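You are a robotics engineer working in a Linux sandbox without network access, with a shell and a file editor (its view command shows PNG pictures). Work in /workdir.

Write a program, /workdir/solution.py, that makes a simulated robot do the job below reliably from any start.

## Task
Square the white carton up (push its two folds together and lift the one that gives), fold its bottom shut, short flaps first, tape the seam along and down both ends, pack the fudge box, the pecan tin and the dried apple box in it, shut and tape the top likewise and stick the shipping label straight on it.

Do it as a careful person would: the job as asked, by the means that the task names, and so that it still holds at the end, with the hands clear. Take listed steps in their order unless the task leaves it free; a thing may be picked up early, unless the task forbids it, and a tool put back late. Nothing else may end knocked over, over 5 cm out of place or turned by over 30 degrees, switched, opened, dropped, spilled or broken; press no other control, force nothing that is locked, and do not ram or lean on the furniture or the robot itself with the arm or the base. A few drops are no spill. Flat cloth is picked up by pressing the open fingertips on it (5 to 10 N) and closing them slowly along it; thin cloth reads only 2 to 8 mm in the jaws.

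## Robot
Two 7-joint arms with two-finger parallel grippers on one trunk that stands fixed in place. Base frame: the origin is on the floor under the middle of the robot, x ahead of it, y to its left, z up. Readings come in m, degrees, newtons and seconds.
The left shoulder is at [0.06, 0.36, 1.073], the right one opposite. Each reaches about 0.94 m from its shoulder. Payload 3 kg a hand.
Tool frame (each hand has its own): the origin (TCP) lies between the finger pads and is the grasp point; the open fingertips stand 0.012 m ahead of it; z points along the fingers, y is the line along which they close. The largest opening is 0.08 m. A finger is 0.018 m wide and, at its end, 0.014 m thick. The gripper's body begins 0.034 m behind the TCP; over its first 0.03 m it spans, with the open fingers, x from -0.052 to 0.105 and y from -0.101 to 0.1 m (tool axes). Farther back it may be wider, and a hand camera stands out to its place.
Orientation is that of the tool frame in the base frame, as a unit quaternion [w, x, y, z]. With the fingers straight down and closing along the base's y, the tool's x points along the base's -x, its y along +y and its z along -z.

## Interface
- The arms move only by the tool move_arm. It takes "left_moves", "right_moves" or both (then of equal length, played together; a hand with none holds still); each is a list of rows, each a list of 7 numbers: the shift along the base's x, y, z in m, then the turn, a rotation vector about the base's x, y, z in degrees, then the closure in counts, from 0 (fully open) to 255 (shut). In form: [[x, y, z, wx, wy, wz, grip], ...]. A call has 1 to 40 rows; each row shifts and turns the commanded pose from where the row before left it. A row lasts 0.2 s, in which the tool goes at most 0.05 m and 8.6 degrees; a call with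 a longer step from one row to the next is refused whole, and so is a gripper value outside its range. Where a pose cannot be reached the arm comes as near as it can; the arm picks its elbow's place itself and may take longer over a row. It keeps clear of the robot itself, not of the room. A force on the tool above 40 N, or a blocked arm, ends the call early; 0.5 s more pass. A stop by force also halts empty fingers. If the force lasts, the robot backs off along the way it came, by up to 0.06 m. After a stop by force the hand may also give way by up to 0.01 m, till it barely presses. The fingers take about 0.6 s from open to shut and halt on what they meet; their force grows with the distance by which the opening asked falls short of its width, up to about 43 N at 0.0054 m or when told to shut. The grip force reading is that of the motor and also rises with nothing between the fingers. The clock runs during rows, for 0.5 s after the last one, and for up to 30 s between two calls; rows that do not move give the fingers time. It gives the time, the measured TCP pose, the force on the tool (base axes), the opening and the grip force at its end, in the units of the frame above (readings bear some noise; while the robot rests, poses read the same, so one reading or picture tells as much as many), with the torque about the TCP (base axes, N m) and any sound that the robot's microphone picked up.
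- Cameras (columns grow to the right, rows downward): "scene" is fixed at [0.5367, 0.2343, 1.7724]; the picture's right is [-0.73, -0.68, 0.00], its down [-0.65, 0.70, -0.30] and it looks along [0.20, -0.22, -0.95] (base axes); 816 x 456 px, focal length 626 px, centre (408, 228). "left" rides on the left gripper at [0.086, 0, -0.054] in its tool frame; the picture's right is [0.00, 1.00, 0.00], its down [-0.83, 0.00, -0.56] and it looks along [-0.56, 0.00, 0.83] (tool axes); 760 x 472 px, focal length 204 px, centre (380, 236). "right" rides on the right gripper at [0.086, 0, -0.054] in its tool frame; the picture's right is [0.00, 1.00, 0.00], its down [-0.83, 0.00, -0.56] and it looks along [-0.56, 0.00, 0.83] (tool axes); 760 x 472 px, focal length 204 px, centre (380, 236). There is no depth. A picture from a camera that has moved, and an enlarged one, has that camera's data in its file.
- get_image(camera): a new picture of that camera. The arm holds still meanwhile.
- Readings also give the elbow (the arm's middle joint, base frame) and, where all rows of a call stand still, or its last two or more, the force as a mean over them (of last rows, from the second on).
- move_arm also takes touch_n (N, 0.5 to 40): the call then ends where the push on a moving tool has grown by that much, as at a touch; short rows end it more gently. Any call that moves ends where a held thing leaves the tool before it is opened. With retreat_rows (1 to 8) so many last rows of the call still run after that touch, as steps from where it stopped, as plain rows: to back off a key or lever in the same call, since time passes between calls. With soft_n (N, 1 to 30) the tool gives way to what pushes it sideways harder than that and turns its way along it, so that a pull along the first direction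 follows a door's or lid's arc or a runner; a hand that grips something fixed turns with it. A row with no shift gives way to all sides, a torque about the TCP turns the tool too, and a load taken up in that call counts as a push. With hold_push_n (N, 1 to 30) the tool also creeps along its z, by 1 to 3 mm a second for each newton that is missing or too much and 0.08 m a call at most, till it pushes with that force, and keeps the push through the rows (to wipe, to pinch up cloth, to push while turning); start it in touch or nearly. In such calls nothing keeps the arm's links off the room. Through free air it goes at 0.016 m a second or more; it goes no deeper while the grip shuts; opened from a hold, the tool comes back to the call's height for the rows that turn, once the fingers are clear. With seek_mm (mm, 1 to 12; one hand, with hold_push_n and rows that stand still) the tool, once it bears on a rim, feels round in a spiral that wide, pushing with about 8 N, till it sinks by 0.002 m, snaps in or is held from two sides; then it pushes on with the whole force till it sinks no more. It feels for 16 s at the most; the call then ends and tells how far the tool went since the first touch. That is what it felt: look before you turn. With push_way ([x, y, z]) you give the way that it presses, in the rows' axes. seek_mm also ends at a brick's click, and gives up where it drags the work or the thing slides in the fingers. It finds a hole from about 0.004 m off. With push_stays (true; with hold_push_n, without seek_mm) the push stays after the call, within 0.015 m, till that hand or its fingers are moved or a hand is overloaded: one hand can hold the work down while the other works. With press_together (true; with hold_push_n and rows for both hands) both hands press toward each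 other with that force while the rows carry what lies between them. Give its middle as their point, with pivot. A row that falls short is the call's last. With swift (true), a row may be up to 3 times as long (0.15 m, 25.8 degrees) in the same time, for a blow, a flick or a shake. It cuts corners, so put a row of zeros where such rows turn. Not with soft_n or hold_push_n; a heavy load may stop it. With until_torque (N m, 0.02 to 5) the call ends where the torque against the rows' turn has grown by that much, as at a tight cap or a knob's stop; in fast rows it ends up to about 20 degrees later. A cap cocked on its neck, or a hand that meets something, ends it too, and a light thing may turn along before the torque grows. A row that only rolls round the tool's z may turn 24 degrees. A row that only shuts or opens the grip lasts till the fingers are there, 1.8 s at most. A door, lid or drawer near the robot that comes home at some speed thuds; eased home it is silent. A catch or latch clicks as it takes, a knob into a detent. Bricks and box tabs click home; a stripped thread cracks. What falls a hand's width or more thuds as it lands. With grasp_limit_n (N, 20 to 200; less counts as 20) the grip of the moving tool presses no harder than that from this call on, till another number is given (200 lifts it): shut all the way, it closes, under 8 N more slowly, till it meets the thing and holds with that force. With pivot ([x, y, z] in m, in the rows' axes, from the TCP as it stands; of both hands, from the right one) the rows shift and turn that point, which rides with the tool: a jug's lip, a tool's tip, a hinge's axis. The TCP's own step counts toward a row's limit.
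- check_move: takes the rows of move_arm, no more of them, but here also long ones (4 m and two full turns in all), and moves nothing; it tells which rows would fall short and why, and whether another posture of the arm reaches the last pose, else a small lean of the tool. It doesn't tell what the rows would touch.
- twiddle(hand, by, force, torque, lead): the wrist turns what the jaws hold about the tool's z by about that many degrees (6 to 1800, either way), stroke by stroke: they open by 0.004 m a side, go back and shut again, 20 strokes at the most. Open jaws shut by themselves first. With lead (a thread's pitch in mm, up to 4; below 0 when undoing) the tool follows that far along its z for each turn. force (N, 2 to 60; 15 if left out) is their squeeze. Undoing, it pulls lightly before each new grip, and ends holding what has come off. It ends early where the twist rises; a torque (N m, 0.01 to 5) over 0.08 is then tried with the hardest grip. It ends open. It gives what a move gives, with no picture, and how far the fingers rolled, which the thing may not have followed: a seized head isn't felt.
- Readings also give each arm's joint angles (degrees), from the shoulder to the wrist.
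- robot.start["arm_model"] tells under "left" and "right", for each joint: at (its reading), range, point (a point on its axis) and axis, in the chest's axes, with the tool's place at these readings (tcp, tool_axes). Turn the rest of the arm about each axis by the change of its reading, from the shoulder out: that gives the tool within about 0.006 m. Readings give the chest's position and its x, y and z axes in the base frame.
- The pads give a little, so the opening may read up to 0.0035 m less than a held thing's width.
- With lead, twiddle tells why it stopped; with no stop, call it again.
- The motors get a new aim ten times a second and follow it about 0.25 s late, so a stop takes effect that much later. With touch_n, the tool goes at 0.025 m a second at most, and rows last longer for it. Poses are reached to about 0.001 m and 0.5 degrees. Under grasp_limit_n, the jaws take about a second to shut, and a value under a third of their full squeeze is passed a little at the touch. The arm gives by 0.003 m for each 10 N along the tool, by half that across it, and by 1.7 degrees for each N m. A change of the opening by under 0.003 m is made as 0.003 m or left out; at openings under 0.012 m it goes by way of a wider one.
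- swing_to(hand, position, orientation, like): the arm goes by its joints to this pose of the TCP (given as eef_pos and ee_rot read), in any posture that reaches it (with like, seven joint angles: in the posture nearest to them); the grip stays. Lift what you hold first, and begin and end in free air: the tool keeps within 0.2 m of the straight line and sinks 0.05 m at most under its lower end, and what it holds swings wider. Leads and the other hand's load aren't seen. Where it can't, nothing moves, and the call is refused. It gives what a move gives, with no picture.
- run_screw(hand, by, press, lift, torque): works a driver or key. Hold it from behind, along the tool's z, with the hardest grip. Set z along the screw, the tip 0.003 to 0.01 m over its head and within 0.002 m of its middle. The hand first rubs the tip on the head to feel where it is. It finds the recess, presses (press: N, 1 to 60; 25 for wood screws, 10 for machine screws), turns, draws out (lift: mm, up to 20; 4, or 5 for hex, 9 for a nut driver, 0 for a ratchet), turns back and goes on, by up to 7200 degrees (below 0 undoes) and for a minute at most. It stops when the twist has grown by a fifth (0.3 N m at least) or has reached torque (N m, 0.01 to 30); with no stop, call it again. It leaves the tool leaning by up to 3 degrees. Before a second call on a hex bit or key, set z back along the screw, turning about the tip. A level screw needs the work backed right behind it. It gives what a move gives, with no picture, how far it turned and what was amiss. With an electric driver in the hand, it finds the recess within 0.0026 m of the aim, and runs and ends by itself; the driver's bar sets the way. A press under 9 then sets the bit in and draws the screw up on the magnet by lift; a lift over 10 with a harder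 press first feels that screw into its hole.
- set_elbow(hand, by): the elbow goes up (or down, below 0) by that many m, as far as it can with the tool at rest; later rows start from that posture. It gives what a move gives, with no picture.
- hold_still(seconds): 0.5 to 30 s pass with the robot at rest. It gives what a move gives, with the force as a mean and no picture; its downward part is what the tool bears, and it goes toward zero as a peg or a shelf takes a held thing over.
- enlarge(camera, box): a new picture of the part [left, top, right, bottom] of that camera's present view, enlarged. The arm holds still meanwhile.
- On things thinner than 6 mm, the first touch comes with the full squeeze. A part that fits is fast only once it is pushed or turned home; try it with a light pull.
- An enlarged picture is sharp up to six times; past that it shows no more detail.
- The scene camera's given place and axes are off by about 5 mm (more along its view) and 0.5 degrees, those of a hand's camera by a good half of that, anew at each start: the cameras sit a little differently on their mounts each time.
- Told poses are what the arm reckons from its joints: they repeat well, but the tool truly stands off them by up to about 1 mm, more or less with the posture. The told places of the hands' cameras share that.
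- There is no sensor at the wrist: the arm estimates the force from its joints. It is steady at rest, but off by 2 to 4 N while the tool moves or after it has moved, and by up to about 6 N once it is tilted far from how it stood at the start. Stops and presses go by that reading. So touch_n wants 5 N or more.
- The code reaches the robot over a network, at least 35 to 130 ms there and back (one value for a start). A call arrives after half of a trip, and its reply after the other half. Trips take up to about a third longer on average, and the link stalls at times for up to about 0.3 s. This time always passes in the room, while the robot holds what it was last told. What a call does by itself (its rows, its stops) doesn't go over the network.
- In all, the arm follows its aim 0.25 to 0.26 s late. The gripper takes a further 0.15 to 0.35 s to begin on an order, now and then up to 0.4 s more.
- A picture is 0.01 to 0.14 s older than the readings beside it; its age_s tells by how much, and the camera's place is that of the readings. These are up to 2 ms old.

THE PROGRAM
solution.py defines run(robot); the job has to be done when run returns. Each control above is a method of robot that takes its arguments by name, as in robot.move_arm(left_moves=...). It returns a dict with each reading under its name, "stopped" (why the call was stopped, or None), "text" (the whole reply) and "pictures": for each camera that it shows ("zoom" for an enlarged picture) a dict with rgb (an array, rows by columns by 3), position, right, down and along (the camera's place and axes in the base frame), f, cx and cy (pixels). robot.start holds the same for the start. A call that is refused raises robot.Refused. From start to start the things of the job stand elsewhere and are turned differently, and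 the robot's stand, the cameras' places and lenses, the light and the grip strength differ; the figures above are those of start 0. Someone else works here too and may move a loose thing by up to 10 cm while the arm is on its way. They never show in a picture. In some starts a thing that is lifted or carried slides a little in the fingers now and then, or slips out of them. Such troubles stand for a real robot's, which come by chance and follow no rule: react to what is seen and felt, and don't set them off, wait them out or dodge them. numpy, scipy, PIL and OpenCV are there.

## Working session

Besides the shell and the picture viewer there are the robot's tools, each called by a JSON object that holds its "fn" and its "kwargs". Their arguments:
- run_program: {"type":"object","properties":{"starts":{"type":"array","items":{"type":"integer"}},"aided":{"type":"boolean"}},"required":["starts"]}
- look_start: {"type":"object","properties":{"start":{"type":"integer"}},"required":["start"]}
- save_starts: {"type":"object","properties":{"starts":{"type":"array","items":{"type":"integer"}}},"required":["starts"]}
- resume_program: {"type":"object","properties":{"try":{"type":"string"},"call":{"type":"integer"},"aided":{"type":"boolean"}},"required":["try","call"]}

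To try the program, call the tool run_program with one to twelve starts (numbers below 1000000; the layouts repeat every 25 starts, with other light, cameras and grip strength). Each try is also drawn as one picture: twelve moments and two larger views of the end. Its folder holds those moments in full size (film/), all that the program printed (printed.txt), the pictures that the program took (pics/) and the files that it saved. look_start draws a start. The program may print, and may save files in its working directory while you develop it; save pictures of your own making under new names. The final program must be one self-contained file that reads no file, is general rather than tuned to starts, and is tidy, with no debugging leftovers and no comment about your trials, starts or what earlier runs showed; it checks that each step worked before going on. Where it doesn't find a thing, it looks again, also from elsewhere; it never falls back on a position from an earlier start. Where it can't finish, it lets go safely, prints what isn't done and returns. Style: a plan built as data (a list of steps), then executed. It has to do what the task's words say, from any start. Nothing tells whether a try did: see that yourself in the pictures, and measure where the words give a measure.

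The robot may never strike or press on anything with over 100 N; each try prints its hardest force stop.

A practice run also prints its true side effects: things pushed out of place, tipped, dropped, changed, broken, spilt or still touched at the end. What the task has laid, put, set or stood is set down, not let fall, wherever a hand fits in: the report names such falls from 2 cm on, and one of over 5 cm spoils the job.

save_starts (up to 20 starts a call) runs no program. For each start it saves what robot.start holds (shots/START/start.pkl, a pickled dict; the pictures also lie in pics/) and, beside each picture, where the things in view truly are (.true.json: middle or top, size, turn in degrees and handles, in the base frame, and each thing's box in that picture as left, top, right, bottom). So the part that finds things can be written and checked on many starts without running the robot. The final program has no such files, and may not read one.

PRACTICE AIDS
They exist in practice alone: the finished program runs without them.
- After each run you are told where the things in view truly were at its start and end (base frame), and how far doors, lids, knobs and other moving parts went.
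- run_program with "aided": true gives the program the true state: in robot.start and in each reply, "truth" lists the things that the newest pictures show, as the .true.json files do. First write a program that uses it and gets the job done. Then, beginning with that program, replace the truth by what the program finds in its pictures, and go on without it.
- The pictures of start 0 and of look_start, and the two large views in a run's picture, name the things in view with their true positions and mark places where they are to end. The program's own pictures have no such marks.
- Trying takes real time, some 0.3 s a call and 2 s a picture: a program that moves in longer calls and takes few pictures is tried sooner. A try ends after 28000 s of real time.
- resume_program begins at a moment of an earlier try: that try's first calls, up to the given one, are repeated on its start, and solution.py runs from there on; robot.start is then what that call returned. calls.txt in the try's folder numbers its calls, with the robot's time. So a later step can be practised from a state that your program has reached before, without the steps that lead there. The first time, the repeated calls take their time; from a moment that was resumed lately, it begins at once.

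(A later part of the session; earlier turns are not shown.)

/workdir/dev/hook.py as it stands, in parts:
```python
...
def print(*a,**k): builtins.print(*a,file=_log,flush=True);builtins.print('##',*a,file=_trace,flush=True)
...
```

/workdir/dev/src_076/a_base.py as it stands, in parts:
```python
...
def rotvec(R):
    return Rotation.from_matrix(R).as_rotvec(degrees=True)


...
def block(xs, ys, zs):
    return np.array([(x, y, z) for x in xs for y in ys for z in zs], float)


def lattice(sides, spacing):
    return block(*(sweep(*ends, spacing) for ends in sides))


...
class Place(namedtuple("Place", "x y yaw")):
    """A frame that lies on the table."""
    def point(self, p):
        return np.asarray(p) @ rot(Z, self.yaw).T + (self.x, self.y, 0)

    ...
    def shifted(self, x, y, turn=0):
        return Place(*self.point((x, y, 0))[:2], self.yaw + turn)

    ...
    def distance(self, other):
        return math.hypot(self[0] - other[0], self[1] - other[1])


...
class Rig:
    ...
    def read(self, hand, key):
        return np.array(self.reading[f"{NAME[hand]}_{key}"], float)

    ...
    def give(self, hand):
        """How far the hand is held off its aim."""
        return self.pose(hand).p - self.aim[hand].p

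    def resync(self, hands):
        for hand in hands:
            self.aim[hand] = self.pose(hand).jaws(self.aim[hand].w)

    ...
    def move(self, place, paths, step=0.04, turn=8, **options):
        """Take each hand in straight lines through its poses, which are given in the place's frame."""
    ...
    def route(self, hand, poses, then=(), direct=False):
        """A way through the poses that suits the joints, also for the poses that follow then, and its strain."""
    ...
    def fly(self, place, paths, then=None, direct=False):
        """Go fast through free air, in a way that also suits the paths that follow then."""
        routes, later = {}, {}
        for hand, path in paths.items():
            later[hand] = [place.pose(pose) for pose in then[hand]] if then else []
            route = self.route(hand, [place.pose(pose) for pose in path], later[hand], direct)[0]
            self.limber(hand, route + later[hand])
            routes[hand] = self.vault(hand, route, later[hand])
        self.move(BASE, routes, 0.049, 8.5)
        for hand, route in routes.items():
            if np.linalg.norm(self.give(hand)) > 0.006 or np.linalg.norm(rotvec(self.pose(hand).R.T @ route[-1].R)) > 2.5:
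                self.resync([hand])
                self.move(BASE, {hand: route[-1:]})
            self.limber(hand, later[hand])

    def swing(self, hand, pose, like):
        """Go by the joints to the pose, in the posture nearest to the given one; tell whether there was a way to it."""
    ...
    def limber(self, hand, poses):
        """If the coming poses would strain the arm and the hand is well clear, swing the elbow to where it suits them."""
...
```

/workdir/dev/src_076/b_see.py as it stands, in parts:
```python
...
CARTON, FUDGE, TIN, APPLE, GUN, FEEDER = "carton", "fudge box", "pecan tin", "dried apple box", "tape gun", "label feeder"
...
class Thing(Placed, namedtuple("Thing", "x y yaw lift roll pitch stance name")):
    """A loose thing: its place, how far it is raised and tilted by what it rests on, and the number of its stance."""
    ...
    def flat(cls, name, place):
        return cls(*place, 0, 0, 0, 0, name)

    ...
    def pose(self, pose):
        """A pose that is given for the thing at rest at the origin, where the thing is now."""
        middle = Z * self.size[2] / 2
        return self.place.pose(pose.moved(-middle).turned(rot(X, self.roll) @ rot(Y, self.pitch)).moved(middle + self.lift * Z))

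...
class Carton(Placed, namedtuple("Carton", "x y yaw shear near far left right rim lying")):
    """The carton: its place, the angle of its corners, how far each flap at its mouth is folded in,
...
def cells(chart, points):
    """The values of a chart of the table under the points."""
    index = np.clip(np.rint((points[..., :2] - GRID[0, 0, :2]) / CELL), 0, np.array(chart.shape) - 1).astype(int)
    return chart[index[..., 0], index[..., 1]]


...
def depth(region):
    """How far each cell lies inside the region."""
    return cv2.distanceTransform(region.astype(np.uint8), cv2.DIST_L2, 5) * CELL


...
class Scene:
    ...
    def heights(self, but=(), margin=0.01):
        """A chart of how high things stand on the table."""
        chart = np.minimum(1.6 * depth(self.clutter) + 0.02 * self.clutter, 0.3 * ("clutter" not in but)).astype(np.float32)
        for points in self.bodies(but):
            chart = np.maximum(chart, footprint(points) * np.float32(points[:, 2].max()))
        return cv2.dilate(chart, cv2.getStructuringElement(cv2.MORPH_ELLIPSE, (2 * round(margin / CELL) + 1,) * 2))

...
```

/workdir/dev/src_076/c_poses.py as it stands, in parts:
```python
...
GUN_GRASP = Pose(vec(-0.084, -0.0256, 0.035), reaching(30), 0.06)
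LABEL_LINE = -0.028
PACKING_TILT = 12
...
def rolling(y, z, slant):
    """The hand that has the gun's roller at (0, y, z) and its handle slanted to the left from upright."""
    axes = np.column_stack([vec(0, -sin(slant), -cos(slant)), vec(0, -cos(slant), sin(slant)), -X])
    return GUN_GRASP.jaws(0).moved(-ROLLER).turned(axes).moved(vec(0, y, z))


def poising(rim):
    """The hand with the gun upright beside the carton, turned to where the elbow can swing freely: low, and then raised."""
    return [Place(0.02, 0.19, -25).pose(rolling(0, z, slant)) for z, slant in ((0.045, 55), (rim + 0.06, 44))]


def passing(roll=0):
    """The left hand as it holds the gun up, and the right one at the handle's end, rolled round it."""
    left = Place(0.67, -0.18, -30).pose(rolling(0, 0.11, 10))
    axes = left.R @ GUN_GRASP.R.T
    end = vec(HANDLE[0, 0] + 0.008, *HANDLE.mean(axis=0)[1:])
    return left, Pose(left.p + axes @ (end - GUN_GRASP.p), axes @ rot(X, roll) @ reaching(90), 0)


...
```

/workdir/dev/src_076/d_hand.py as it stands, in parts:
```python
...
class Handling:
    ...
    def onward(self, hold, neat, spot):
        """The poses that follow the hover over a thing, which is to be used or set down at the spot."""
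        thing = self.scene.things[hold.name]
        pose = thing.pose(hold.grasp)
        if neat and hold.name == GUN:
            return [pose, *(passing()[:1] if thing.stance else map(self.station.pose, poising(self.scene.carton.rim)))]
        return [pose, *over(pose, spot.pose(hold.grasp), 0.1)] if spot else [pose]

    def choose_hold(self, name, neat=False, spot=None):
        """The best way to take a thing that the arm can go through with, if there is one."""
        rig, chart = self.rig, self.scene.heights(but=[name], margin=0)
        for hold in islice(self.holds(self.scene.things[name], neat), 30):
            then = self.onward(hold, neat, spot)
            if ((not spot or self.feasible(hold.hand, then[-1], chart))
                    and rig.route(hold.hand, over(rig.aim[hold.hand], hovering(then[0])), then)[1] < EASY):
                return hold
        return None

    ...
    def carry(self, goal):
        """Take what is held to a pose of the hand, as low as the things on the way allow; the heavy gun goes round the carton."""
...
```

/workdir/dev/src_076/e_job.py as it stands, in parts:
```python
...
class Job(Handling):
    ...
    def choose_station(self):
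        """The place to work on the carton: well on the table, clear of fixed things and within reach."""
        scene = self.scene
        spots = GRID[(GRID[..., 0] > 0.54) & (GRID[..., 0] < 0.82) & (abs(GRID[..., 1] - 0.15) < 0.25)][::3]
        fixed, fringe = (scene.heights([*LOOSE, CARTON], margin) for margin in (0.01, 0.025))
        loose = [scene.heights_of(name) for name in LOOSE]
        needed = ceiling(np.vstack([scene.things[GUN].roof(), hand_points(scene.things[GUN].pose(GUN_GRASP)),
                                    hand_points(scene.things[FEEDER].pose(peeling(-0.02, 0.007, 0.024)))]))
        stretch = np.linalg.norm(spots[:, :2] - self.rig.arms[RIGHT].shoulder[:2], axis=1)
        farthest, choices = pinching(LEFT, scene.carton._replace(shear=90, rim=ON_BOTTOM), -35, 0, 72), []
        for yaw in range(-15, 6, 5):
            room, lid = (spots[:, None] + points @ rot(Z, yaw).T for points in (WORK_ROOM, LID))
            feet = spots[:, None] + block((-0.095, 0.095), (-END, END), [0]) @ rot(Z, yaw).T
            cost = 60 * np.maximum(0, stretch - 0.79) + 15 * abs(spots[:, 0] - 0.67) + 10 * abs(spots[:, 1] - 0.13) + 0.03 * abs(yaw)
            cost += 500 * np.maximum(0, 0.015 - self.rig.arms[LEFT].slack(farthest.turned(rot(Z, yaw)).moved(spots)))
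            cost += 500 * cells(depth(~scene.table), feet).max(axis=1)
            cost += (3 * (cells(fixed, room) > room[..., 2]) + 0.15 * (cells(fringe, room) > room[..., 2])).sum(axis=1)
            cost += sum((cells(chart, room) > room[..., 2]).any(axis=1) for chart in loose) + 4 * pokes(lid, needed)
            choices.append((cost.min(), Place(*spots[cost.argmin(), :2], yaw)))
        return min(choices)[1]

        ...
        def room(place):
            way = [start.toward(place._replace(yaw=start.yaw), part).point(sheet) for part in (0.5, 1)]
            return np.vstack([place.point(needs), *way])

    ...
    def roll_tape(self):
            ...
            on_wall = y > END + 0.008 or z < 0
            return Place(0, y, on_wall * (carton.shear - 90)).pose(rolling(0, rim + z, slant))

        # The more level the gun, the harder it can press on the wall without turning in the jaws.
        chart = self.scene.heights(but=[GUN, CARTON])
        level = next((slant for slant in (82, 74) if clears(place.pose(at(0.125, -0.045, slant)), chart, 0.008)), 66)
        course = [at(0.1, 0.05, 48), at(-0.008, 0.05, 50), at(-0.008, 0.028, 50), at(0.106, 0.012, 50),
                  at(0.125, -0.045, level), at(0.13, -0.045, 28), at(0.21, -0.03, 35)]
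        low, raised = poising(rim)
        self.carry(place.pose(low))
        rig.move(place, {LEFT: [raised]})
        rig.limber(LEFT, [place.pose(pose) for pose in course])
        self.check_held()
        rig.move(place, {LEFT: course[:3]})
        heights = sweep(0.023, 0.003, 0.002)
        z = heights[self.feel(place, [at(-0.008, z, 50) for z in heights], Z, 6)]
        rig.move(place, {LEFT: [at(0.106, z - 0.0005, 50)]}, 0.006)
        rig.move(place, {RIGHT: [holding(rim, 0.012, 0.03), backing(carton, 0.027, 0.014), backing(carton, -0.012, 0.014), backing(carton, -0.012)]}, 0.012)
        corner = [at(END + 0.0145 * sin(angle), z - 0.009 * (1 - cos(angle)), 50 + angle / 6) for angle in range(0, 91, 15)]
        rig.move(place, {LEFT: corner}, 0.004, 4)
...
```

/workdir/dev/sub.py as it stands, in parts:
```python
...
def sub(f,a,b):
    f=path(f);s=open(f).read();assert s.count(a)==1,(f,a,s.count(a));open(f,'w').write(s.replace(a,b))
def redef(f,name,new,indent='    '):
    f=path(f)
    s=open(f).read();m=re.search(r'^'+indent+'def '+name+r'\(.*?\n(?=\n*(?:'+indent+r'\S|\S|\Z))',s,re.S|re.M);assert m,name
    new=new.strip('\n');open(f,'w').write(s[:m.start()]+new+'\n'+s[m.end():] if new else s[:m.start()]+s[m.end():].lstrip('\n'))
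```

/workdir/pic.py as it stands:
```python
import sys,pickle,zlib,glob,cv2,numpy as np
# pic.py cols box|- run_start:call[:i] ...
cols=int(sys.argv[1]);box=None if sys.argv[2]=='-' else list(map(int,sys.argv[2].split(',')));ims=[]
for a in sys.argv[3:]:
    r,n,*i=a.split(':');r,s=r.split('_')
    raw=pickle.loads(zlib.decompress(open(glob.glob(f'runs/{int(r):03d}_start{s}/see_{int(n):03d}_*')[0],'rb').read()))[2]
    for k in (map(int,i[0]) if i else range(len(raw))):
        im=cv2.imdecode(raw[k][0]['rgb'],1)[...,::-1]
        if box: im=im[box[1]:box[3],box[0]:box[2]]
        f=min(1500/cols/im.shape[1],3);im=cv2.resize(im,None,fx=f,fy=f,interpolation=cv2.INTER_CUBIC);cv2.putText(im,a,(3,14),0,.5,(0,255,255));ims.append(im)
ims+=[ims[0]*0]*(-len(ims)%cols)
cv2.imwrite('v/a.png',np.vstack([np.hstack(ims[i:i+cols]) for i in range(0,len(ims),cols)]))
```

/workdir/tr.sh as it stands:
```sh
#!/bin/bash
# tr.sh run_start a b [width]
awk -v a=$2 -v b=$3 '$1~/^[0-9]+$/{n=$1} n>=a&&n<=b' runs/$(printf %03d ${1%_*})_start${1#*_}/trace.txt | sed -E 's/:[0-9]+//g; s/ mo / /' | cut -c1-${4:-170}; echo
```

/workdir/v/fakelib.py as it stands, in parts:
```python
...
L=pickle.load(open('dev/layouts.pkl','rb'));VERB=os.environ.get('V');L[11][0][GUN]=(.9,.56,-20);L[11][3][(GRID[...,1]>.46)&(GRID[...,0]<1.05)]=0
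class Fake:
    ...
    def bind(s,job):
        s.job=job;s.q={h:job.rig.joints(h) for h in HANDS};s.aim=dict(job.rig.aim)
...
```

View /workdir/v/a.png

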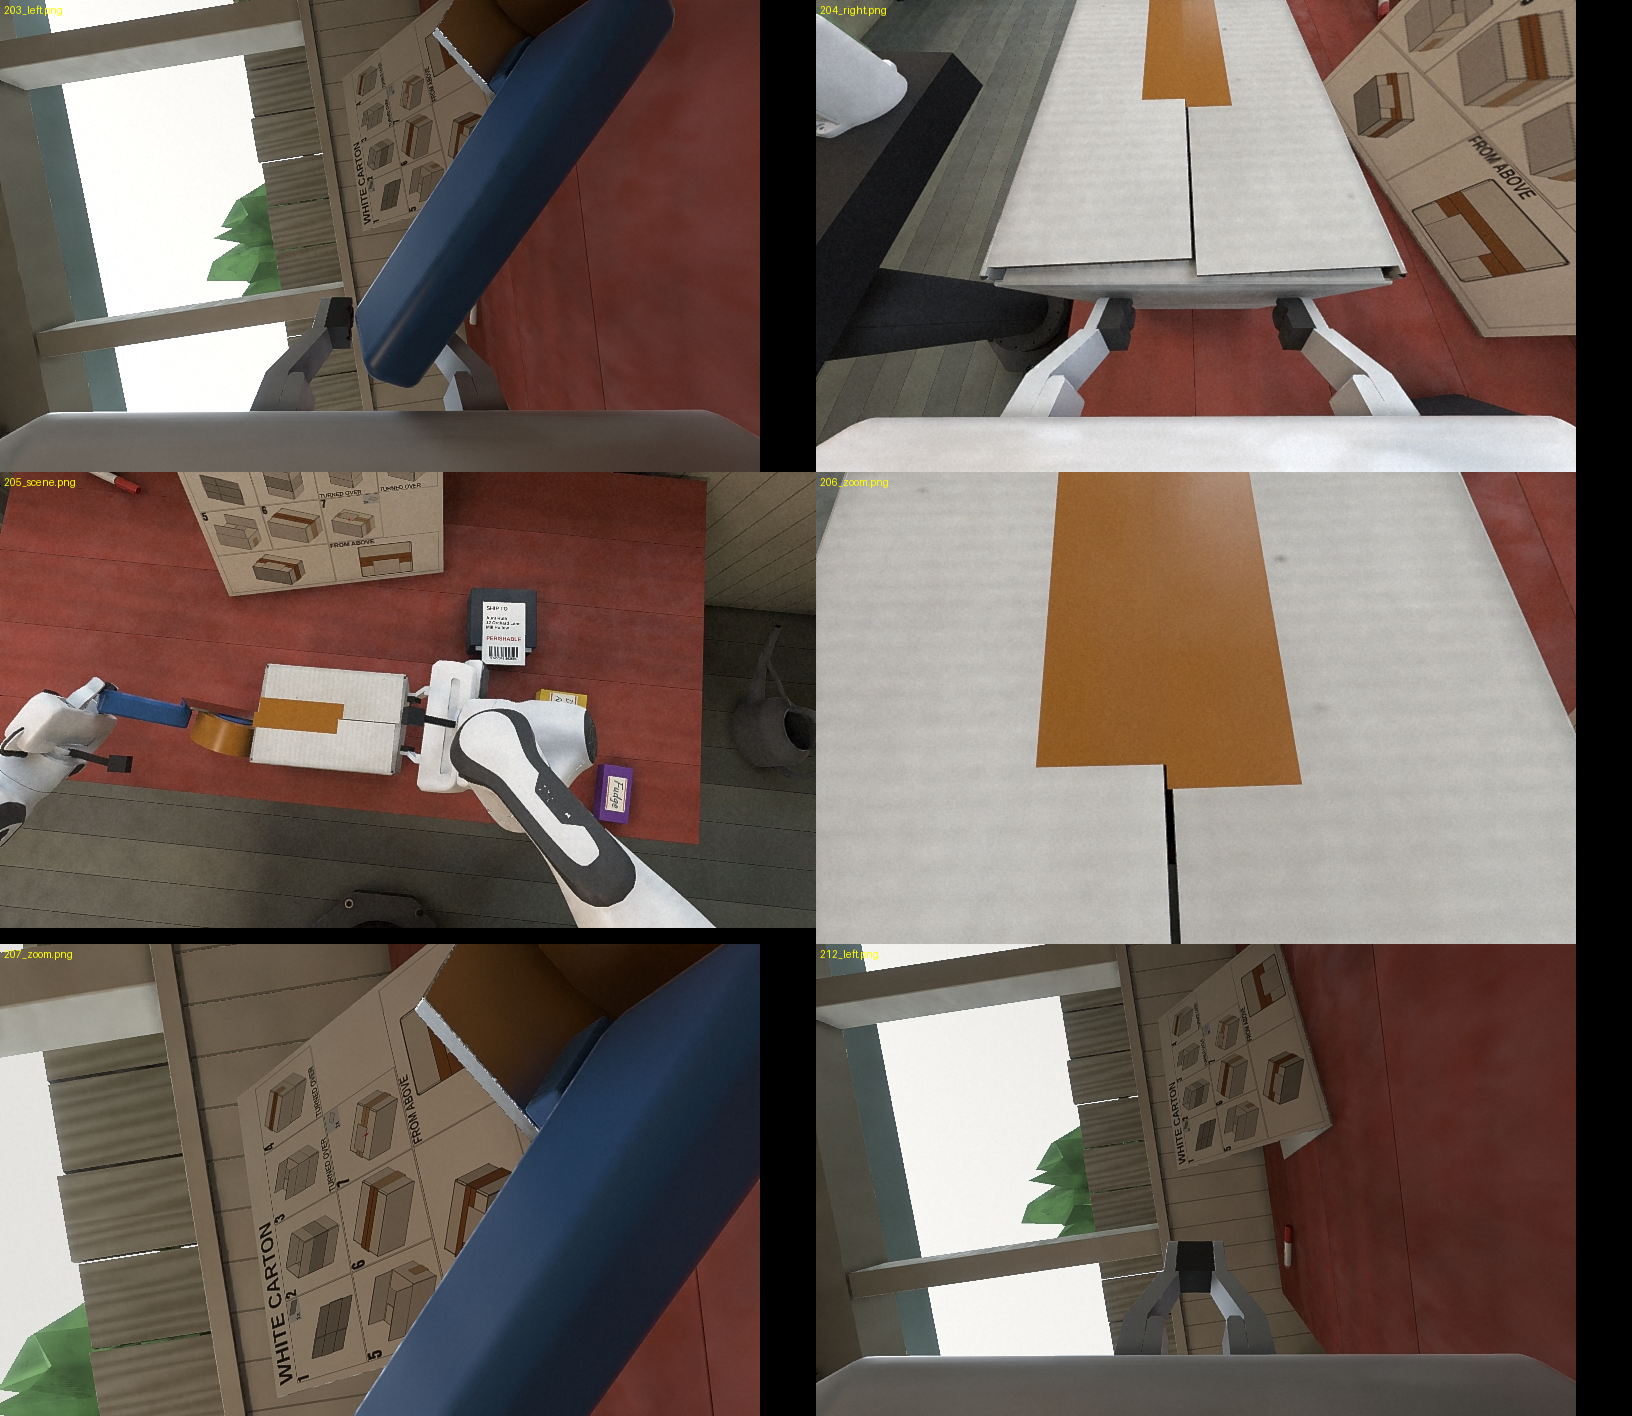

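```bash
cd /workdir && cat v/fake.py | cut -c1-260; cat dev/replay.py | cut -c1-220; grep -n "def chart_table" -A22 src/b_see.py; grep -n "^def depth" -A5 src/b_see.py;  grep -n "^def cells" -A6 src/b_see.py; grep -n "^GRID" src/b_see.py
```

```text
exec(open('v/fakelib.py').read())
cv2.setNumThreads(1)
tiles=[];allp=[]
for s in eval(os.environ.get('S','range(25)')):
    places,carton,table,clutter,S=L[s];f=Fake(S);job=Job(f);f.bind(job);sc=job.scene;t0=time.time()
    sc.things={k:Thing.flat(k,Place(*v)) for k,v in places.items()};sc.carton=Carton(*carton);sc.carton=sc.carton if sc.carton.shear<90 else sc.carton._replace(shear=2,yaw=sc.carton.yaw-180);sc.table=table;sc.clutter=clutter;f.rec=0;f.gun=0
    im=np.zeros(GRID.shape,np.uint8);im[table]=(90,30,30);im[clutter]=(120,120,60)
    def draw(col):
        for b in sc.bodies(): m=footprint(b);im[m&(depth(m)<.008)]=col
    draw((150,150,150));sw=[]
    next(job.lookouts());job.station=job.choose_station()
    print(s,'station',np.array(job.station),'D',round(job.station.distance((.06,-.36)),3))
    for i,st in enumerate(PLAN[1:],1):
        f.notes={};n=job.now=st.action.__name__;job.tp={1:False,-1:False}
        if 'mess' in globals(): mess(job,i,n,st)
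        before=dict(sc.things);f.rec=n in('fold_short_flaps','fold_long_flaps','spin','lay_down','spread_flaps');f.gun=n=='tape_half'
        try: st.action(job,*st.arguments)
        except Exception as e: print('  ',i,n,'EXC',repr(e) if isinstance(e,Trouble) else traceback.format_exc()[-400:]);break
        mv=[k[:5] for k in sc.things if sc.things[k].place.distance(before[k])>.001 and not(n=='pack' and k==st.arguments[0])]
        sw+=[f'{i}{k[2]}' for k in f.notes if k in('swl','swr')];f.notes={k:v for k,v in f.notes.items() if k not in('swl','swr') or VERB}
        if f.notes or mv: print('  ',i,n,mv or '',str(f.notes or '').replace('array',''))
        if n=='spin' and i<10: draw((0,255,0))
    print('   t',round(f.t),round(time.time()-t0),'swings',*sw)
    t=np.ascontiguousarray(im[30:190,70:360][::-1,::-1]);cv2.putText(t,str(s),(3,14),0,.5,(255,255,255));tiles.append(t);allp+=f.pts
tiles+=[tiles[0]*0]*(-len(tiles)%5)
Image.fromarray(np.vstack([np.hstack(tiles[i:i+5]) for i in range(0,len(tiles),5)])).save(os.environ.get('O','v/a.png'))
if VERB:
    p=np.vstack(allp)
    for y in np.arange(.28,-.3,-.02): print(f'{y:5.2f}',' '.join((lambda m:f'{p[m,2].min()*1000:3.0f}' if m.any() else '  .')((abs(p[:,0]-x)<=.01)&(abs(p[:,1]-y)<=.01)) for x in np.arange(-.22,.22,.02)))
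# python3 dev/replay.py run start first last [pics]  -> solution.py replays calls first+1..last with zooms
import sys,pickle,re
r,s,a,b=map(int,sys.argv[1:5]);pics=eval(sys.argv[5]);d=f'runs/{r:03d}_start{s}'
S,rows=pickle.load(open(d+'/rows.pkl','rb'));ns=[int(l.split()[0]) for l in open(d+'/trace.txt') if re.match(r'\d+ \d+s ',l)]
assert len(ns)==len(rows)
calls=[(n,name,k) for n,(name,k,_,_) in zip(ns,rows) if a<n<=b]
open('solution.py','w').write(f'''
import numpy as np
CALLS={calls!r}
def zoom(robot,pic,p,half=.2):
    d=np.array(p)-pic['position'];z=d@pic['along'];u,v=pic['cx']+pic['f']*(d@pic['right'])/z,pic['cy']+pic['f']*(d@pic['down'])/z;w=pic['f']*half/z;h=w*pic['cy']/pic['cx']
    robot.enlarge(camera='scene',box=[int(u-w),int(v-h),int(u+w),int(v+h)]);robot.get_image(camera='right')
def run(robot):
    pic=robot.get_image(camera='scene')['pictures']['scene']
    for n,name,k in CALLS:
        r=getattr(robot,name)(**k);print(n,np.round(r['left_eef_pos'],4),np.round(r['left_force']),np.round(r['right_force']),r['left_gripper_width'])
        if n in {pics!r}: zoom(robot,pic,{eval(sys.argv[6])!r})
''')
404:    def chart_table(self, views):
405-        red = np.any([view.sample(view.colours, GRID, HIDDEN) == RED for view in views], axis=0)
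406-        top = patches(red, 0.025, 0.01) | self.table
407-        if not top.any():
408-            raise Trouble("the table is not in sight")
409-        self.table = footprint(GRID[top])
410-
411-    def chart_clutter(self, views):
412-        """Chart whatever stands on the table besides the things of the job."""
413-        bare, taken = np.zeros((2, *GRID.shape[:2]), bool)
414-        known = [np.vstack(thing.solids()) for thing in (self.carton, *self.things.values())]
415-        for view in views:
416-            colours = view.sample(np.where(view.cover(known, 8), np.uint8(HIDDEN), view.colours), GRID, HIDDEN)
417-            bare |= colours == RED
418-            taken |= (colours != RED) & (colours != HIDDEN)
419-        self.clutter = patches(taken & ~bare & (depth(self.table) > 0.025), 0.015, 0.0003)
420-
421-    def peaks(self, views, ballots, height, size, near):
422-        """The likeliest spots on the table for a thing of that size."""
423-        charts = [view.sample(np.maximum(ballot, 0), GRID + height * Z) for view, ballot in zip(views, ballots)]
424-        chart = cv2.blur((np.max(charts, axis=0) + np.mean(charts, axis=0)) * (self.table & ~self.clutter), (round(size / CELL),) * 2)
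425-        if near:
426-            chart[np.linalg.norm(GRID[..., :2] - near[:2], axis=2) > 0.15] = 0
354:def depth(region):
355-    """How far each cell lies inside the region."""
356-    return cv2.distanceTransform(region.astype(np.uint8), cv2.DIST_L2, 5) * CELL
357-
358-
359-def patches(region, width, area):
343:def cells(chart, points):
344-    """The values of a chart of the table under the points."""
345-    index = np.clip(np.rint((points[..., :2] - GRID[0, 0, :2]) / CELL), 0, np.array(chart.shape) - 1).astype(int)
346-    return chart[index[..., 0], index[..., 1]]
347-
348-
349-def footprint(points):
340:GRID = np.dstack(np.meshgrid(np.arange(0.2, 1.35, CELL), np.arange(-0.95, 1.15, CELL), 0.0, indexing="ij"))
```

```bash
cd /workdir && cat > v/edge.py <<'E'
exec(open('v/fakelib.py').read())
for s in range(25):
    places,carton,table,clutter,S=L[s];f=Fake(S);job=Job(f);f.bind(job);sc=job.scene
    sc.things={k:Thing.flat(k,Place(*v)) for k,v in places.items()};sc.carton=Carton(*carton);sc.table=table;sc.clutter=clutter
    st=job.choose_station();D=depth(table)
    fx=sc.heights([*LOOSE,CARTON],0.0)
    far=next((x for x in np.arange(0,.5,.01) if cells(fx,st.point(block([x],(.15,.25,.35,.45),[0]))).any()),.5)
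    print(s,np.array(st).round(3),'D',round(st.distance((.06,-.36)),3),'inland',cells(D,st.point(block([0],(0,.15,.3),[0]))).round(3),'room behind',round(far,2))
E
python3 - < v/edge.py
```

```text
0 [0.675 0.125 0.   ] D 0.783 inland [0.155 0.155 0.155] room behind 0.5
1 [0.685 0.145 0.   ] D 0.804 inland [0.11  0.096 0.078] room behind 0.38
2 [0.6  0.17 0.  ] D 0.757 inland [0.124 0.155 0.181] room behind 0.31
3 [0.625 0.13  0.   ] D 0.748 inland [0.11  0.12  0.125] room behind 0.25
4 [0.67 0.13 0.  ] D 0.782 inland [0.11  0.095 0.075] room behind 0.33
5 [0.67  0.115 0.   ] D 0.773 inland [0.114 0.097 0.08 ] room behind 0.5
6 [0.655 0.16  0.   ] D 0.79 inland [0.113 0.094 0.075] room behind 0.25
7 [0.645 0.185 5.   ] D 0.8 inland [0.105 0.1   0.095] room behind 0.5
8 [0.665 0.135 0.   ] D 0.782 inland [0.13  0.115 0.1  ] room behind 0.24
9 [0.665 0.135 0.   ] D 0.782 inland [0.125 0.125 0.104] room behind 0.3
10 [0.675 0.125 0.   ] D 0.783 inland [0.12  0.088 0.054] room behind 0.5
11 [0.69 0.11 0.  ] D 0.786 inland [0.105 0.1   0.095] room behind 0.34
12 [ 0.665  0.06  -5.   ] D 0.736 inland [0.114 0.093 0.069] room behind 0.5
13 [0.68 0.18 0.  ] D 0.822 inland [0.105 0.1   0.09 ] room behind 0.37
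14 [0.625 0.1   0.   ] D 0.729 inland [0.105 0.1   0.09 ] room behind 0.5
15 [0.67  0.145 0.   ] D 0.792 inland [0.111 0.093 0.074] room behind 0.5
16 [0.65  0.165 0.   ] D 0.79 inland [0.12 0.13 0.14] room behind 0.27
17 [0.595 0.22  0.   ] D 0.789 inland [0.119 0.148 0.178] room behind 0.22
18 [0.66  0.185 5.   ] D 0.811 inland [0.107 0.117 0.132] room behind 0.33
19 [0.67 0.13 0.  ] D 0.782 inland [0.145 0.152 0.16 ] room behind 0.26
20 [ 0.605  0.36  -5.   ] D 0.903 inland [0.119 0.096 0.068] room behind 0.36
21 [ 0.64  0.13 -5.  ] D 0.759 inland [0.125 0.145 0.154] room behind 0.27
22 [0.62  0.195 0.   ] D 0.788 inland [0.116 0.14  0.128] room behind 0.28
23 [ 0.65   0.105 -5.   ] D 0.751 inland [0.109 0.1   0.085] room behind 0.5
24 [0.655 0.145 0.   ] D 0.78 inland [0.145 0.154 0.119] room behind 0.23
```

```bash
cd /workdir && ./tr.sh 76_166 85 128 130 | grep "drag<\|carton \|see \|TROUB"; ./tr.sh 76_167 420 428 130;  ./tr.sh 76_167 444 481 130 | grep -v let_go; python3 pic.py 2 280,120,480,290 76_167:459:01
```

```text
86 190s drag<clear_table |l p[723 259 25] w70.2 F[-5 2 16] q[30 51 -24 95 29 41 97] 
87 192s drag<clear_table |l p[720 256 25] w69.5 F[6 -4 14] q[28 49 -21 96 26 39 84] 
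88 193s drag<clear_table |l p[716 258 47] w69.8 F[2 -1 -1] q[29 46 -22 98 25 40 84] 
##     carton 92 [ 0.717  0.286 10.491] [2 0 0 0 -0] lying err [-1 -1 -0 2 4 4 -1 2] [0.96 0.   0.01] 
95 209s drag<clear_table |l p[722 261 25] w70.2 F[-4 -0 15] q[18 47 -11 97 13 37 101] 
96 211s drag<clear_table |l p[719 259 25] w69.5 F[4 -2 12] q[17 47 -9 98 11 37 92] 
97 212s drag<clear_table |l p[716 260 47] w69.8 F[1 -2 0] q[17 44 -9 99 11 38 92] 
##     carton 101 [0.716 0.288 7.028] [2 0 0 0 -0] lying err [-1 -0 0 2 4 4 -1 3] [0.96 0.   0.01] 
104 226s drag<clear_table |l p[719 264 25] w70.2 F[-5 1 15] q[18 47 -10 97 13 37 98] 
105 228s drag<clear_table |l p[718 262 25] w69.8 F[3 -4 11] q[17 46 -9 98 11 37 92] 
106 229s drag<clear_table |l p[715 264 47] w69.8 F[1 -1 -0] q[17 43 -10 100 11 38 92] 
##     carton 110 [0.718 0.29  4.419] [2 0 0 0 -0] lying err [-1 -1 -0 2 5 3 -2 3] [0.96 0.   0.01] 
113 244s drag<clear_table |l p[719 263 25] w70.6 F[-5 0 15] q[18 47 -10 98 12 37 95] 
114 245s drag<clear_table |l p[719 262 25] w69.8 F[3 -3 13] q[17 47 -9 98 12 37 92] 
115 246s drag<clear_table |l p[716 264 47] w69.8 F[2 -1 -1] q[17 44 -10 99 11 38 91] 
##     carton 119 [0.719 0.29  2.603] [2 0 0 0 -0] lying err [-2 -1 -0 2 5 3 -2 3] [0.96 0.   0.01] 
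##    TROUBLE 119 Trouble('the carton does not slide to where there is room')
## Could not make room: the carton does not slide to where there is room.
##     carton 125 [0.719 0.29  2.603] [2 0 0 0 -0] lying err [-2 -1 -0 2 5 3 -2 3] [0.96 0.   0.01] 
## 2 square the carton up @125 256s
420 875s approach<tape_half |l p[571 660 69] w59.9 F[-1 -1 1] q[-43 31 13 122 63 20 68] |r p[617 132 117] w30.0 F[1 -3 20] q[6 51 
422 878s take<tape_half |l p[583 656 38] w59.9 F[0 0 1] q[-43 36 14 118 65 17 65] |r p[617 132 117] w30.0 F[1 -3 21] q[6 51 38 96 
423 879s take<tape_half |l p[583 656 38] w22.0 F[2 1 6] q[-43 36 14 118 66 17 65] |r p[617 132 117] w30.0 F[1 -3 20] q[6 51 38 96 
424 880s take<tape_half |l p[582 655 57] w22.0 F[1 0 -3] q[-42 33 12 120 63 18 69] |r p[617 132 117] w30.0 F[0 -3 20] q[6 51 38 96
425 885s carry<roll_tape |l p[708 536 188] w22.0 F[0 -0 -4] q[-66 45 44 104 61 53 -72] |r p[617 132 117] w30.0 F[0 -3 20] q[6 51 3
426 887s roll_tape<tape_half |l p[694 511 330] w22.0 F[1 0 -2] q[-72 23 51 112 66 54 -71] |r p[617 132 117] w30.0 F[0 -3 19] q[6 5
427 890s roll_tape<tape_half |l p[618 340 287] w22.0 F[1 1 -3] q[-74 -10 70 142 131 44 -87] |r p[617 132 117] w30.0 F[0 -2 20] q[6
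428 891s feel<roll_tape |l p[618 340 282] w22.0 F[2 1 -2] q[-74 -9 71 142 131 44 -88] |r p[617 132 117] w30.0 F[0 -2 20] q[6 51 38

444 923s feel<roll_tape |l p[621 537 155] w22.0 F[1 1 -2] q[-82 42 50 127 97 51 -82] 
445 924s feel<roll_tape |l p[620 535 155] w22.0 F[2 3 -2] q[-82 42 50 128 97 51 -82] 
446 925s feel<roll_tape |l p[620 534 156] w22.0 F[2 5 -2] q[-82 42 50 128 98 51 -82] 
447 927s feel<roll_tape |l p[621 533 156] w22.0 F[3 6 -2] q[-82 42 50 128 98 51 -82] 
448 928s feel<roll_tape |l p[620 532 156] w22.0 F[4 8 -2] q[-82 42 50 128 98 51 -83] 
449 930s roll_tape<tape_half |l p[620 531 123] w22.0 F[1 9 -2] q[-79 46 47 126 98 50 -86] |r p[614 87 63] w69.9 F[1 -8 0] q[2 54 3
450 934s roll_tape<tape_half |l p[619 406 252] w22.5 F[1 3 -1] q[-70 3 65 137 137 26 -122] |r p[614 89 77] w69.9 F[1 -5 -0] q[2 53
451 936s roll_tape<tape_half |l p[622 451 251] w22.5 F[2 -0 -2] q[-72 6 61 136 128 28 -117] |r p[613 67 77] w69.9 F[0 -2 -1] q[-1 
452 938s roll_tape<tape_half |l p[624 514 257] w22.5 F[1 1 -2] q[-80 10 61 134 113 33 -104] |r p[612 62 162] w69.9 F[1 -2 -1] q[-2
453 942s carry<set_down |l p[583 655 84] w22.3 F[1 -1 -3] q[-49 30 20 123 55 17 76] 
454 945s lower<set_down |l p[583 656 42] w22.0 F[-0 -0 0] q[-52 37 23 120 59 14 68] 
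455 946s set_down<tape_half |l p[583 656 41] w60.1 F[0 -2 1] q[-50 37 21 120 58 13 70] 
456 948s set_down<tape_half |l p[582 656 150] w60.1 F[1 -1 1] q[-47 21 17 125 49 23 84] 
457 952s travel<go_home |l p[644 470 305] w79.9 F[-0 -0 2] q[-51 29 28 96 44 90 54] |r p[524 -31 300] w79.9 F[1 -2 -0] q[-23 3 47 
##     carton 459 [ 0.619  0.218 -3.066] [93 90 90 90 90]  err [0 0 0 -0 -1 -0 0 0] [0.64 0.01 0.  ] 
##    TROUBLE 459 Trouble('the tape has not stuck')
## Could not tape the other half of the top: the tape has not stuck.
##     carton 465 [ 0.619  0.218 -3.066] [93 90 90 90 90]  err [0 0 0 -0 -1 -0 0 0] [0.65 0.01 0.  ] 
## 20 tape the other half of the top @465 957s
466 960s hold_shut<tape_half |r p[615 129 188] w79.9 F[1 -2 0] q[6 42 38 100 61 23 69] 
467 962s hold_shut<tape_half |r p[614 129 128] w30.0 F[0 -2 0] q[6 49 39 98 63 20 62] 
468 964s hold_shut<tape_half |r p[615 129 118] w30.0 F[0 -2 7] q[6 51 39 97 63 20 61] 
469 965s hold_shut<tape_half |r p[616 130 118] w30.0 F[-0 -2 20] q[6 51 39 97 63 20 60] 
##     carton 470 [ 0.619  0.218 -3.066] [93 90 90 90 90]  err [0 0 0 -0 -0 -0 0 0] [0.6  0.01 0.  ] 
471 969s travel<approach |l p[583 656 150] w79.9 F[2 -2 1] q[-50 21 19 125 48 23 85] |r p[616 130 118] w30.0 F[0 -2 20] q[6 51 39 
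##     see 472 tape gun [-1 -2 -1]  
473 973s approach<tape_half |l p[570 658 71] w60.1 F[-1 0 1] q[-52 32 22 124 56 15 73] |r p[616 130 118] w30.0 F[0 -1 19] q[6 51 3
475 976s take<tape_half |l p[582 654 39] w60.1 F[-1 1 1] q[-52 37 23 120 57 12 70] |r p[616 130 118] w30.0 F[1 -1 19] q[6 51 39 97
476 978s take<tape_half |l p[582 654 40] w22.0 F[-1 2 0] q[-52 37 23 120 57 12 70] |r p[616 130 118] w30.0 F[1 -1 19] q[6 51 39 97
477 979s take<tape_half |l p[582 654 61] w25.2 F[2 0 1] q[-51 34 22 122 56 14 73] |r p[616 130 118] w30.0 F[1 -1 19] q[6 51 39 97 
478 984s carry<roll_tape |l p[709 535 192] w0.0 F[1 1 2] q[-78 57 61 106 42 42 -63] 
479 985s carry<roll_tape |l p[710 534 185] w0.0 F[1 0 1] q[-78 58 60 106 42 42 -63] 
##    TROUBLE 479 Trouble('the tape gun is not in the hand')
## Could not tape the other half of the top: the tape gun is not in the hand.
```

View /workdir/v/a.png

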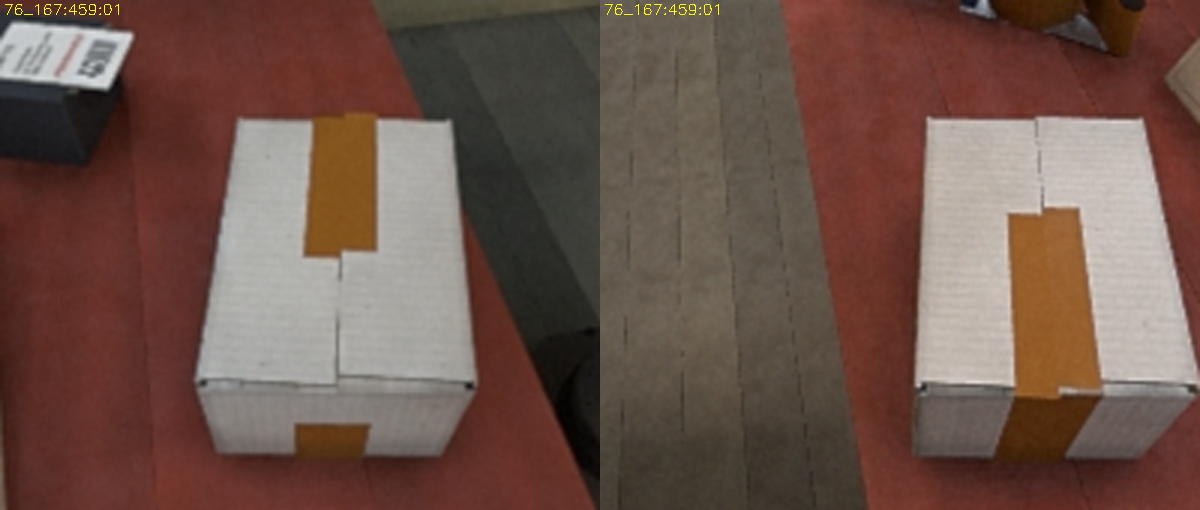

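```bash
cd /workdir && python3 - <<'E'
exec(open('dev/sub.py').read())
sub('a','''        for hand, route in routes.items():
            if np.linalg.norm(self.give(hand)) > 0.006 or np.linalg.norm(rotvec(self.pose(hand).R.T @ route[-1].R)) > 2.5:
                self.resync([hand])
                self.move(BASE, {hand: route[-1:]})
            self.limber(hand, later[hand])
''','''        self.trim(routes)
        for hand in routes:
            self.limber(hand, later[hand])

    def trim(self, hands):
        """Bring hands in free air right to their aims, off which they drift wherever an arm falls short on the way."""
        astray = {hand: [self.aim[hand]] for hand in hands if np.linalg.norm(self.give(hand)) > 0.0015
                  or np.linalg.norm(rotvec(self.pose(hand).R.T @ self.aim[hand].R)) > 1}
        if astray:
            self.move(BASE, astray)
            self.resync(astray)
            self.move(BASE, astray)
''')
sub('c','''def poising(rim):
    """The hand with the gun upright beside the carton, turned to where the elbow can swing freely: low, and then raised."""
    return [Place(0.02, 0.19, -25)''','''def poising(rim, x):
    """The hand with the gun upright beside the carton, turned to where the elbow can swing freely: low, and then raised."""
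    return [Place(x, 0.19, -25)''')
sub('d','''else map(self.station.pose, poising(self.scene.carton.rim)))]''','''else self.poise())]''')
sub('d','''    def choose_hold(self''','''    def poise(self):
        """The poses for raising the gun beside the carton, as far from the table's edge as there is room."""
        carton, chart = self.scene.carton, self.scene.heights(but=[GUN, CARTON], margin=0.02)
        place = carton.place if self.station.distance(carton) < 0.04 and not carton.lying else self.station
        under = lattice(((-0.04, 0.04), (-0.02, 0.26), (0, 0)), 0.02)
        x = next((x for x in (0.11, 0.08, 0.05) if not cells(chart, place.shifted(x, 0.19, -25).point(under)).any()), 0.02)
        return [place.pose(pose) for pose in poising(carton.rim, x)]

    def choose_hold(self''')
E
grep -n "def heights" -A22 src/b_see.py; grep -n "class Carton" -A75 src/b_see.py
```

```text
394:    def heights(self, but=(), margin=0.01):
395-        """A chart of how high things stand on the table."""
396-        chart = np.minimum(1.6 * depth(self.clutter) + 0.02 * self.clutter, 0.3 * ("clutter" not in but)).astype(np.float32)
397-        for points in self.bodies(but):
398-            chart = np.maximum(chart, footprint(points) * np.float32(points[:, 2].max()))
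399-        return cv2.dilate(chart, cv2.getStructuringElement(cv2.MORPH_ELLIPSE, (2 * round(margin / CELL) + 1,) * 2))
400-
401:    def heights_of(self, name):
402-        return self.heights(but=[other for other in (*KINDS, CARTON, "clutter") if other != name])
403-
404-    def chart_table(self, views):
405-        red = np.any([view.sample(view.colours, GRID, HIDDEN) == RED for view in views], axis=0)
406-        top = patches(red, 0.025, 0.01) | self.table
407-        if not top.any():
408-            raise Trouble("the table is not in sight")
409-        self.table = footprint(GRID[top])
410-
411-    def chart_clutter(self, views):
412-        """Chart whatever stands on the table besides the things of the job."""
413-        bare, taken = np.zeros((2, *GRID.shape[:2]), bool)
414-        known = [np.vstack(thing.solids()) for thing in (self.carton, *self.things.values())]
415-        for view in views:
416-            colours = view.sample(np.where(view.cover(known, 8), np.uint8(HIDDEN), view.colours), GRID, HIDDEN)
417-            bare |= colours == RED
418-            taken |= (colours != RED) & (colours != HIDDEN)
419-        self.clutter = patches(taken & ~bare & (depth(self.table) > 0.025), 0.015, 0.0003)
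420-
421-    def peaks(self, views, ballots, height, size, near):
422-        """The likeliest spots on the table for a thing of that size."""
423-        charts = [view.sample(np.maximum(ballot, 0), GRID + height * Z) for view, ballot in zip(views, ballots)]
129:class Carton(Placed, namedtuple("Carton", "x y yaw shear near far left right rim lying")):
130-    """The carton: its place, the angle of its corners, how far each flap at its mouth is folded in,
131-    the height of their hinges when it stands, and whether it lies with its mouth toward -x."""
132-
133-    @property
134-    def spread(self):
135-        """Whether it stands with its flaps bent out, ready for packing."""
136-        return not self.lying and max(self.left, self.right) < -20
137-
138-    def holds(self, thing):
139-        return self.rim == ON_BOTTOM and (abs(self.place.local((thing.x, thing.y, 0))) < (SIDE, END, 1)).all()
140-
141-    def panels(self):
142-        """For the four walls and then their flaps: the middle of the foot, and the half width, height and thickness."""
143-        across = vec(sin(self.shear), -cos(self.shear), 0) * WIDTH / 2
144-        along, outward = Y * LENGTH / 2, vec(cos(self.shear), sin(self.shear), 0)
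145-        walls, flaps = [], []
146-        for middle, half, normal, angle, drop in (
147-                (-across, along, -X, self.near, 0), (across, along, X, self.far, 0),
148-                (along, across, outward, self.left, 0.004), (-along, across, -outward, self.right, 0.004)):
149-            up, face = Z * cos(angle) - normal * sin(angle), normal * cos(angle) + Z * sin(angle)
150-            walls.append((middle, half, self.rim * Z, BOARD * normal))
151-            flaps.append((middle + (self.rim - drop) * Z, 0.98 * half, FLAP * up, BOARD * face))
152-        panels = np.array(walls + flaps)
153-        if self.lying:
154-            panels = panels @ rot(Y, 90)
155-            panels[:, 0] += (self.rim + FLAP) / 2, 0, across[0] + BOARD
156-        return self.place.point(panels[:, 0]), panels[:, 1:] @ rot(Z, self.yaw).T
157-
158-    def solids(self, hollow=False):
159-        feet, sizes = self.panels()
160-        corners = feet[:, None] + PANEL @ sizes
161-        return list(corners) if hollow else [np.vstack(corners[:4]), *corners[4:]]
162-
163-    def edges(self, eye):
164-        """Points on the panels' edges that show from the eye, and each edge's direction there."""
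165-        feet, sizes = self.panels()
166-        points, ways = (feet[:, None] + EDGES[:, 0] @ sizes)[OWN_EDGES], (EDGES[:, 1] @ sizes)[OWN_EDGES]
167-        start, end = ((p - feet[:, None]) @ np.linalg.inv(sizes) - (0, 0.5, 0.5) for p in (eye, points))
168-        part = start[..., 2:] / (start - end + 1e-9)[..., 2:]
169-        crossed = (abs(start + part * (end - start)) < (1, 0.5, 1)) & (0 < part) & (part < 0.99)
170-        shown = ~crossed.all(axis=2).any(axis=0)
171-        return points[shown], ways[shown]
172-
173-
174-# ---------------------------------------------------------------- seeing
175-
176-class View:
177-    """A picture, sorted into colours."""
178-
179-    def __init__(self, picture, hidden):
180-        rgb = cv2.GaussianBlur(picture["rgb"].astype(np.float32), (0, 0), 0.7) + 4
181-        self.rgb = cv2.resize(rgb, None, fx=2, fy=2)
182-        self.eye = np.array(picture["position"]) - TABLE_TOP
183-        self.axes = np.array([picture["right"], picture["down"], picture["along"]], float)
184-        self.focal, self.centre = 2 * picture["f"], 2 * vec(picture["cx"], picture["cy"]) - 0.5
185-        self.hidden = self.cover(hidden, 10)
186-        self.hidden[int(self.centre[1] + 0.74 * self.focal):] = True
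187-        shade = cv2.GaussianBlur(np.log(self.rgb[..., 1]), (0, 0), 1.2)
188-        self.slopes = np.dstack([*np.gradient(shade), ~self.hidden])
189-        self.colours = None
190-
191-    def hues(self):
192-        return np.log(self.rgb[..., ::2] / self.rgb[..., 1:2])
193-
194-    def table_light(self):
195-        """The colour cast and the brightness that the red table top shows."""
196-        seen = ~self.hidden[::4, ::4]
197-        hues, bright = self.hues()[::4, ::4][seen], self.rgb[::4, ::4, 0][seen]
198-        reddish = abs(hues[:, 1] - TABLE_HUE[1]) < 0.35
199-        table = reddish & (hues[:, 0] > np.percentile(hues[reddish, 0], 95) - 0.2)
200-        return np.median(hues[table], axis=0) - TABLE_HUE, np.median(bright[table])
201-
202-    def sort_colours(self, cast, brightness):
203-        ticks = (np.arange(128) - 63.5) / 32
204-        gaps = [np.add.outer((ticks - red) ** 2, (ticks - blue) ** 2) for _, (red, blue) in HUES]
```

```bash
cd /workdir && cat dev/sub.py && python3 - <<'E'
exec(open('dev/sub.py').read())
redef('d','poise','''    def poise(self):
        """The poses for raising the gun beside the carton: far from the table's edge, and turned so that the elbow can swing."""
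        chart, under = self.scene.heights(but=[GUN, CARTON], margin=0.02), lattice(((-0.04, 0.04), (-0.02, 0.22), (0, 0)), 0.02)
        spots = [self.station.shifted(x, 0.19, -25) for x in (0.11, 0.08, 0.05, 0.02)]
        spot = min(spots, key=lambda spot: cells(chart, spot.point(under)).max())
        return [spot.pose(rolling(0, z, slant)) for z, slant in ((0.045, 55), (self.scene.carton.rim + 0.06, 44))]
''')
s=open('src/c_poses.py').read();a=s.index('def poising');b=s.index('def passing');open('src/c_poses.py','w').write(s[:a]+s[b:])
sub('e','''        low, raised = poising(rim)
        self.carry(place.pose(low))
        rig.move(place, {LEFT: [raised]})
''','''        low, raised = self.poise()
        self.carry(low)
        rig.move(BASE, {LEFT: [raised]})
''')
sub('e','''            cost += 500 * cells(depth(~scene.table), feet).max(axis=1)
''','''            cost += 500 * cells(depth(~scene.table), feet).max(axis=1)
            cost += 20 * np.maximum(0, 0.16 - cells(depth(scene.table), spots + rot(Z, yaw) @ UNDER_GUN))
''')
sub('e','range(-15, 6, 5)','range(-10, 6, 5)')
sub('c','LABEL_LINE = ','UNDER_GUN = vec(0, 0.23, 0)\nLABEL_LINE = ')
E
sed -n '/def poise/,/def choose_hold/p' src/d_hand.py; python3 - < v/edge.py
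```

```text
import glob,re
def path(f): return glob.glob(f'src/{f}_*.py')[0] if len(f)==1 else f
def sub(f,a,b):
    f=path(f);s=open(f).read();assert s.count(a)==1,(f,a,s.count(a));open(f,'w').write(s.replace(a,b))
def redef(f,name,new,indent='    '):
    f=path(f)
    s=open(f).read();m=re.search(r'^'+indent+'def '+name+r'\(.*?\n(?=\n*(?:'+indent+r'\S|\S|\Z))',s,re.S|re.M);assert m,name
    new=new.strip('\n');open(f,'w').write(s[:m.start()]+new+'\n'+s[m.end():] if new else s[:m.start()]+s[m.end():].lstrip('\n'))
    def poise(self):
        """The poses for raising the gun beside the carton: far from the table's edge, and turned so that the elbow can swing."""
        chart, under = self.scene.heights(but=[GUN, CARTON], margin=0.02), lattice(((-0.04, 0.04), (-0.02, 0.22), (0, 0)), 0.02)
        spots = [self.station.shifted(x, 0.19, -25) for x in (0.11, 0.08, 0.05, 0.02)]
        spot = min(spots, key=lambda spot: cells(chart, spot.point(under)).max())
        return [spot.pose(rolling(0, z, slant)) for z, slant in ((0.045, 55), (self.scene.carton.rim + 0.06, 44))]

    def choose_hold(self, name, neat=False, spot=None):
0 [0.675 0.125 0.   ] D 0.783 inland [0.155 0.155 0.155] room behind 0.5
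1 [0.685 0.145 0.   ] D 0.804 inland [0.11  0.096 0.078] room behind 0.38
2 [0.6  0.17 0.  ] D 0.757 inland [0.124 0.155 0.181] room behind 0.31
3 [ 0.64  0.13 -5.  ] D 0.759 inland [0.125 0.15  0.165] room behind 0.22
4 [0.67 0.13 0.  ] D 0.782 inland [0.11  0.095 0.075] room behind 0.33
5 [0.685 0.115 0.   ] D 0.785 inland [0.129 0.112 0.095] room behind 0.5
6 [0.655 0.16  0.   ] D 0.79 inland [0.113 0.094 0.075] room behind 0.25
7 [0.655 0.205 0.   ] D 0.821 inland [0.115 0.125 0.133] room behind 0.5
8 [0.665 0.135 0.   ] D 0.782 inland [0.13  0.115 0.1  ] room behind 0.24
9 [ 0.66   0.125 -5.   ] D 0.772 inland [0.12  0.135 0.126] room behind 0.28
10 [0.675 0.125 0.   ] D 0.783 inland [0.12  0.088 0.054] room behind 0.5
11 [0.69 0.11 0.  ] D 0.786 inland [0.105 0.1   0.095] room behind 0.34
12 [ 0.665  0.06  -5.   ] D 0.736 inland [0.114 0.093 0.069] room behind 0.5
13 [0.68 0.18 0.  ] D 0.822 inland [0.105 0.1   0.09 ] room behind 0.37
14 [  0.635   0.045 -10.   ] D 0.703 inland [0.12  0.135 0.155] room behind 0.35
15 [ 0.66  0.14 -5.  ] D 0.781 inland [0.102 0.099 0.09 ] room behind 0.25
16 [ 0.65   0.165 -5.   ] D 0.79 inland [0.12  0.145 0.165] room behind 0.26
17 [0.595 0.22  0.   ] D 0.789 inland [0.119 0.148 0.178] room behind 0.22
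18 [0.67 0.19 0.  ] D 0.821 inland [0.118 0.143 0.168] room behind 0.28
19 [0.67 0.13 0.  ] D 0.782 inland [0.145 0.152 0.16 ] room behind 0.26
20 [ 0.605  0.36  -5.   ] D 0.903 inland [0.119 0.096 0.068] room behind 0.36
21 [ 0.64  0.13 -5.  ] D 0.759 inland [0.125 0.145 0.154] room behind 0.27
22 [0.62  0.195 0.   ] D 0.788 inland [0.116 0.14  0.128] room behind 0.28
23 [ 0.65   0.105 -5.   ] D 0.751 inland [0.109 0.1   0.085] room behind 0.5
24 [0.66 0.14 0.  ] D 0.781 inland [0.149 0.158 0.125] room behind 0.22
```

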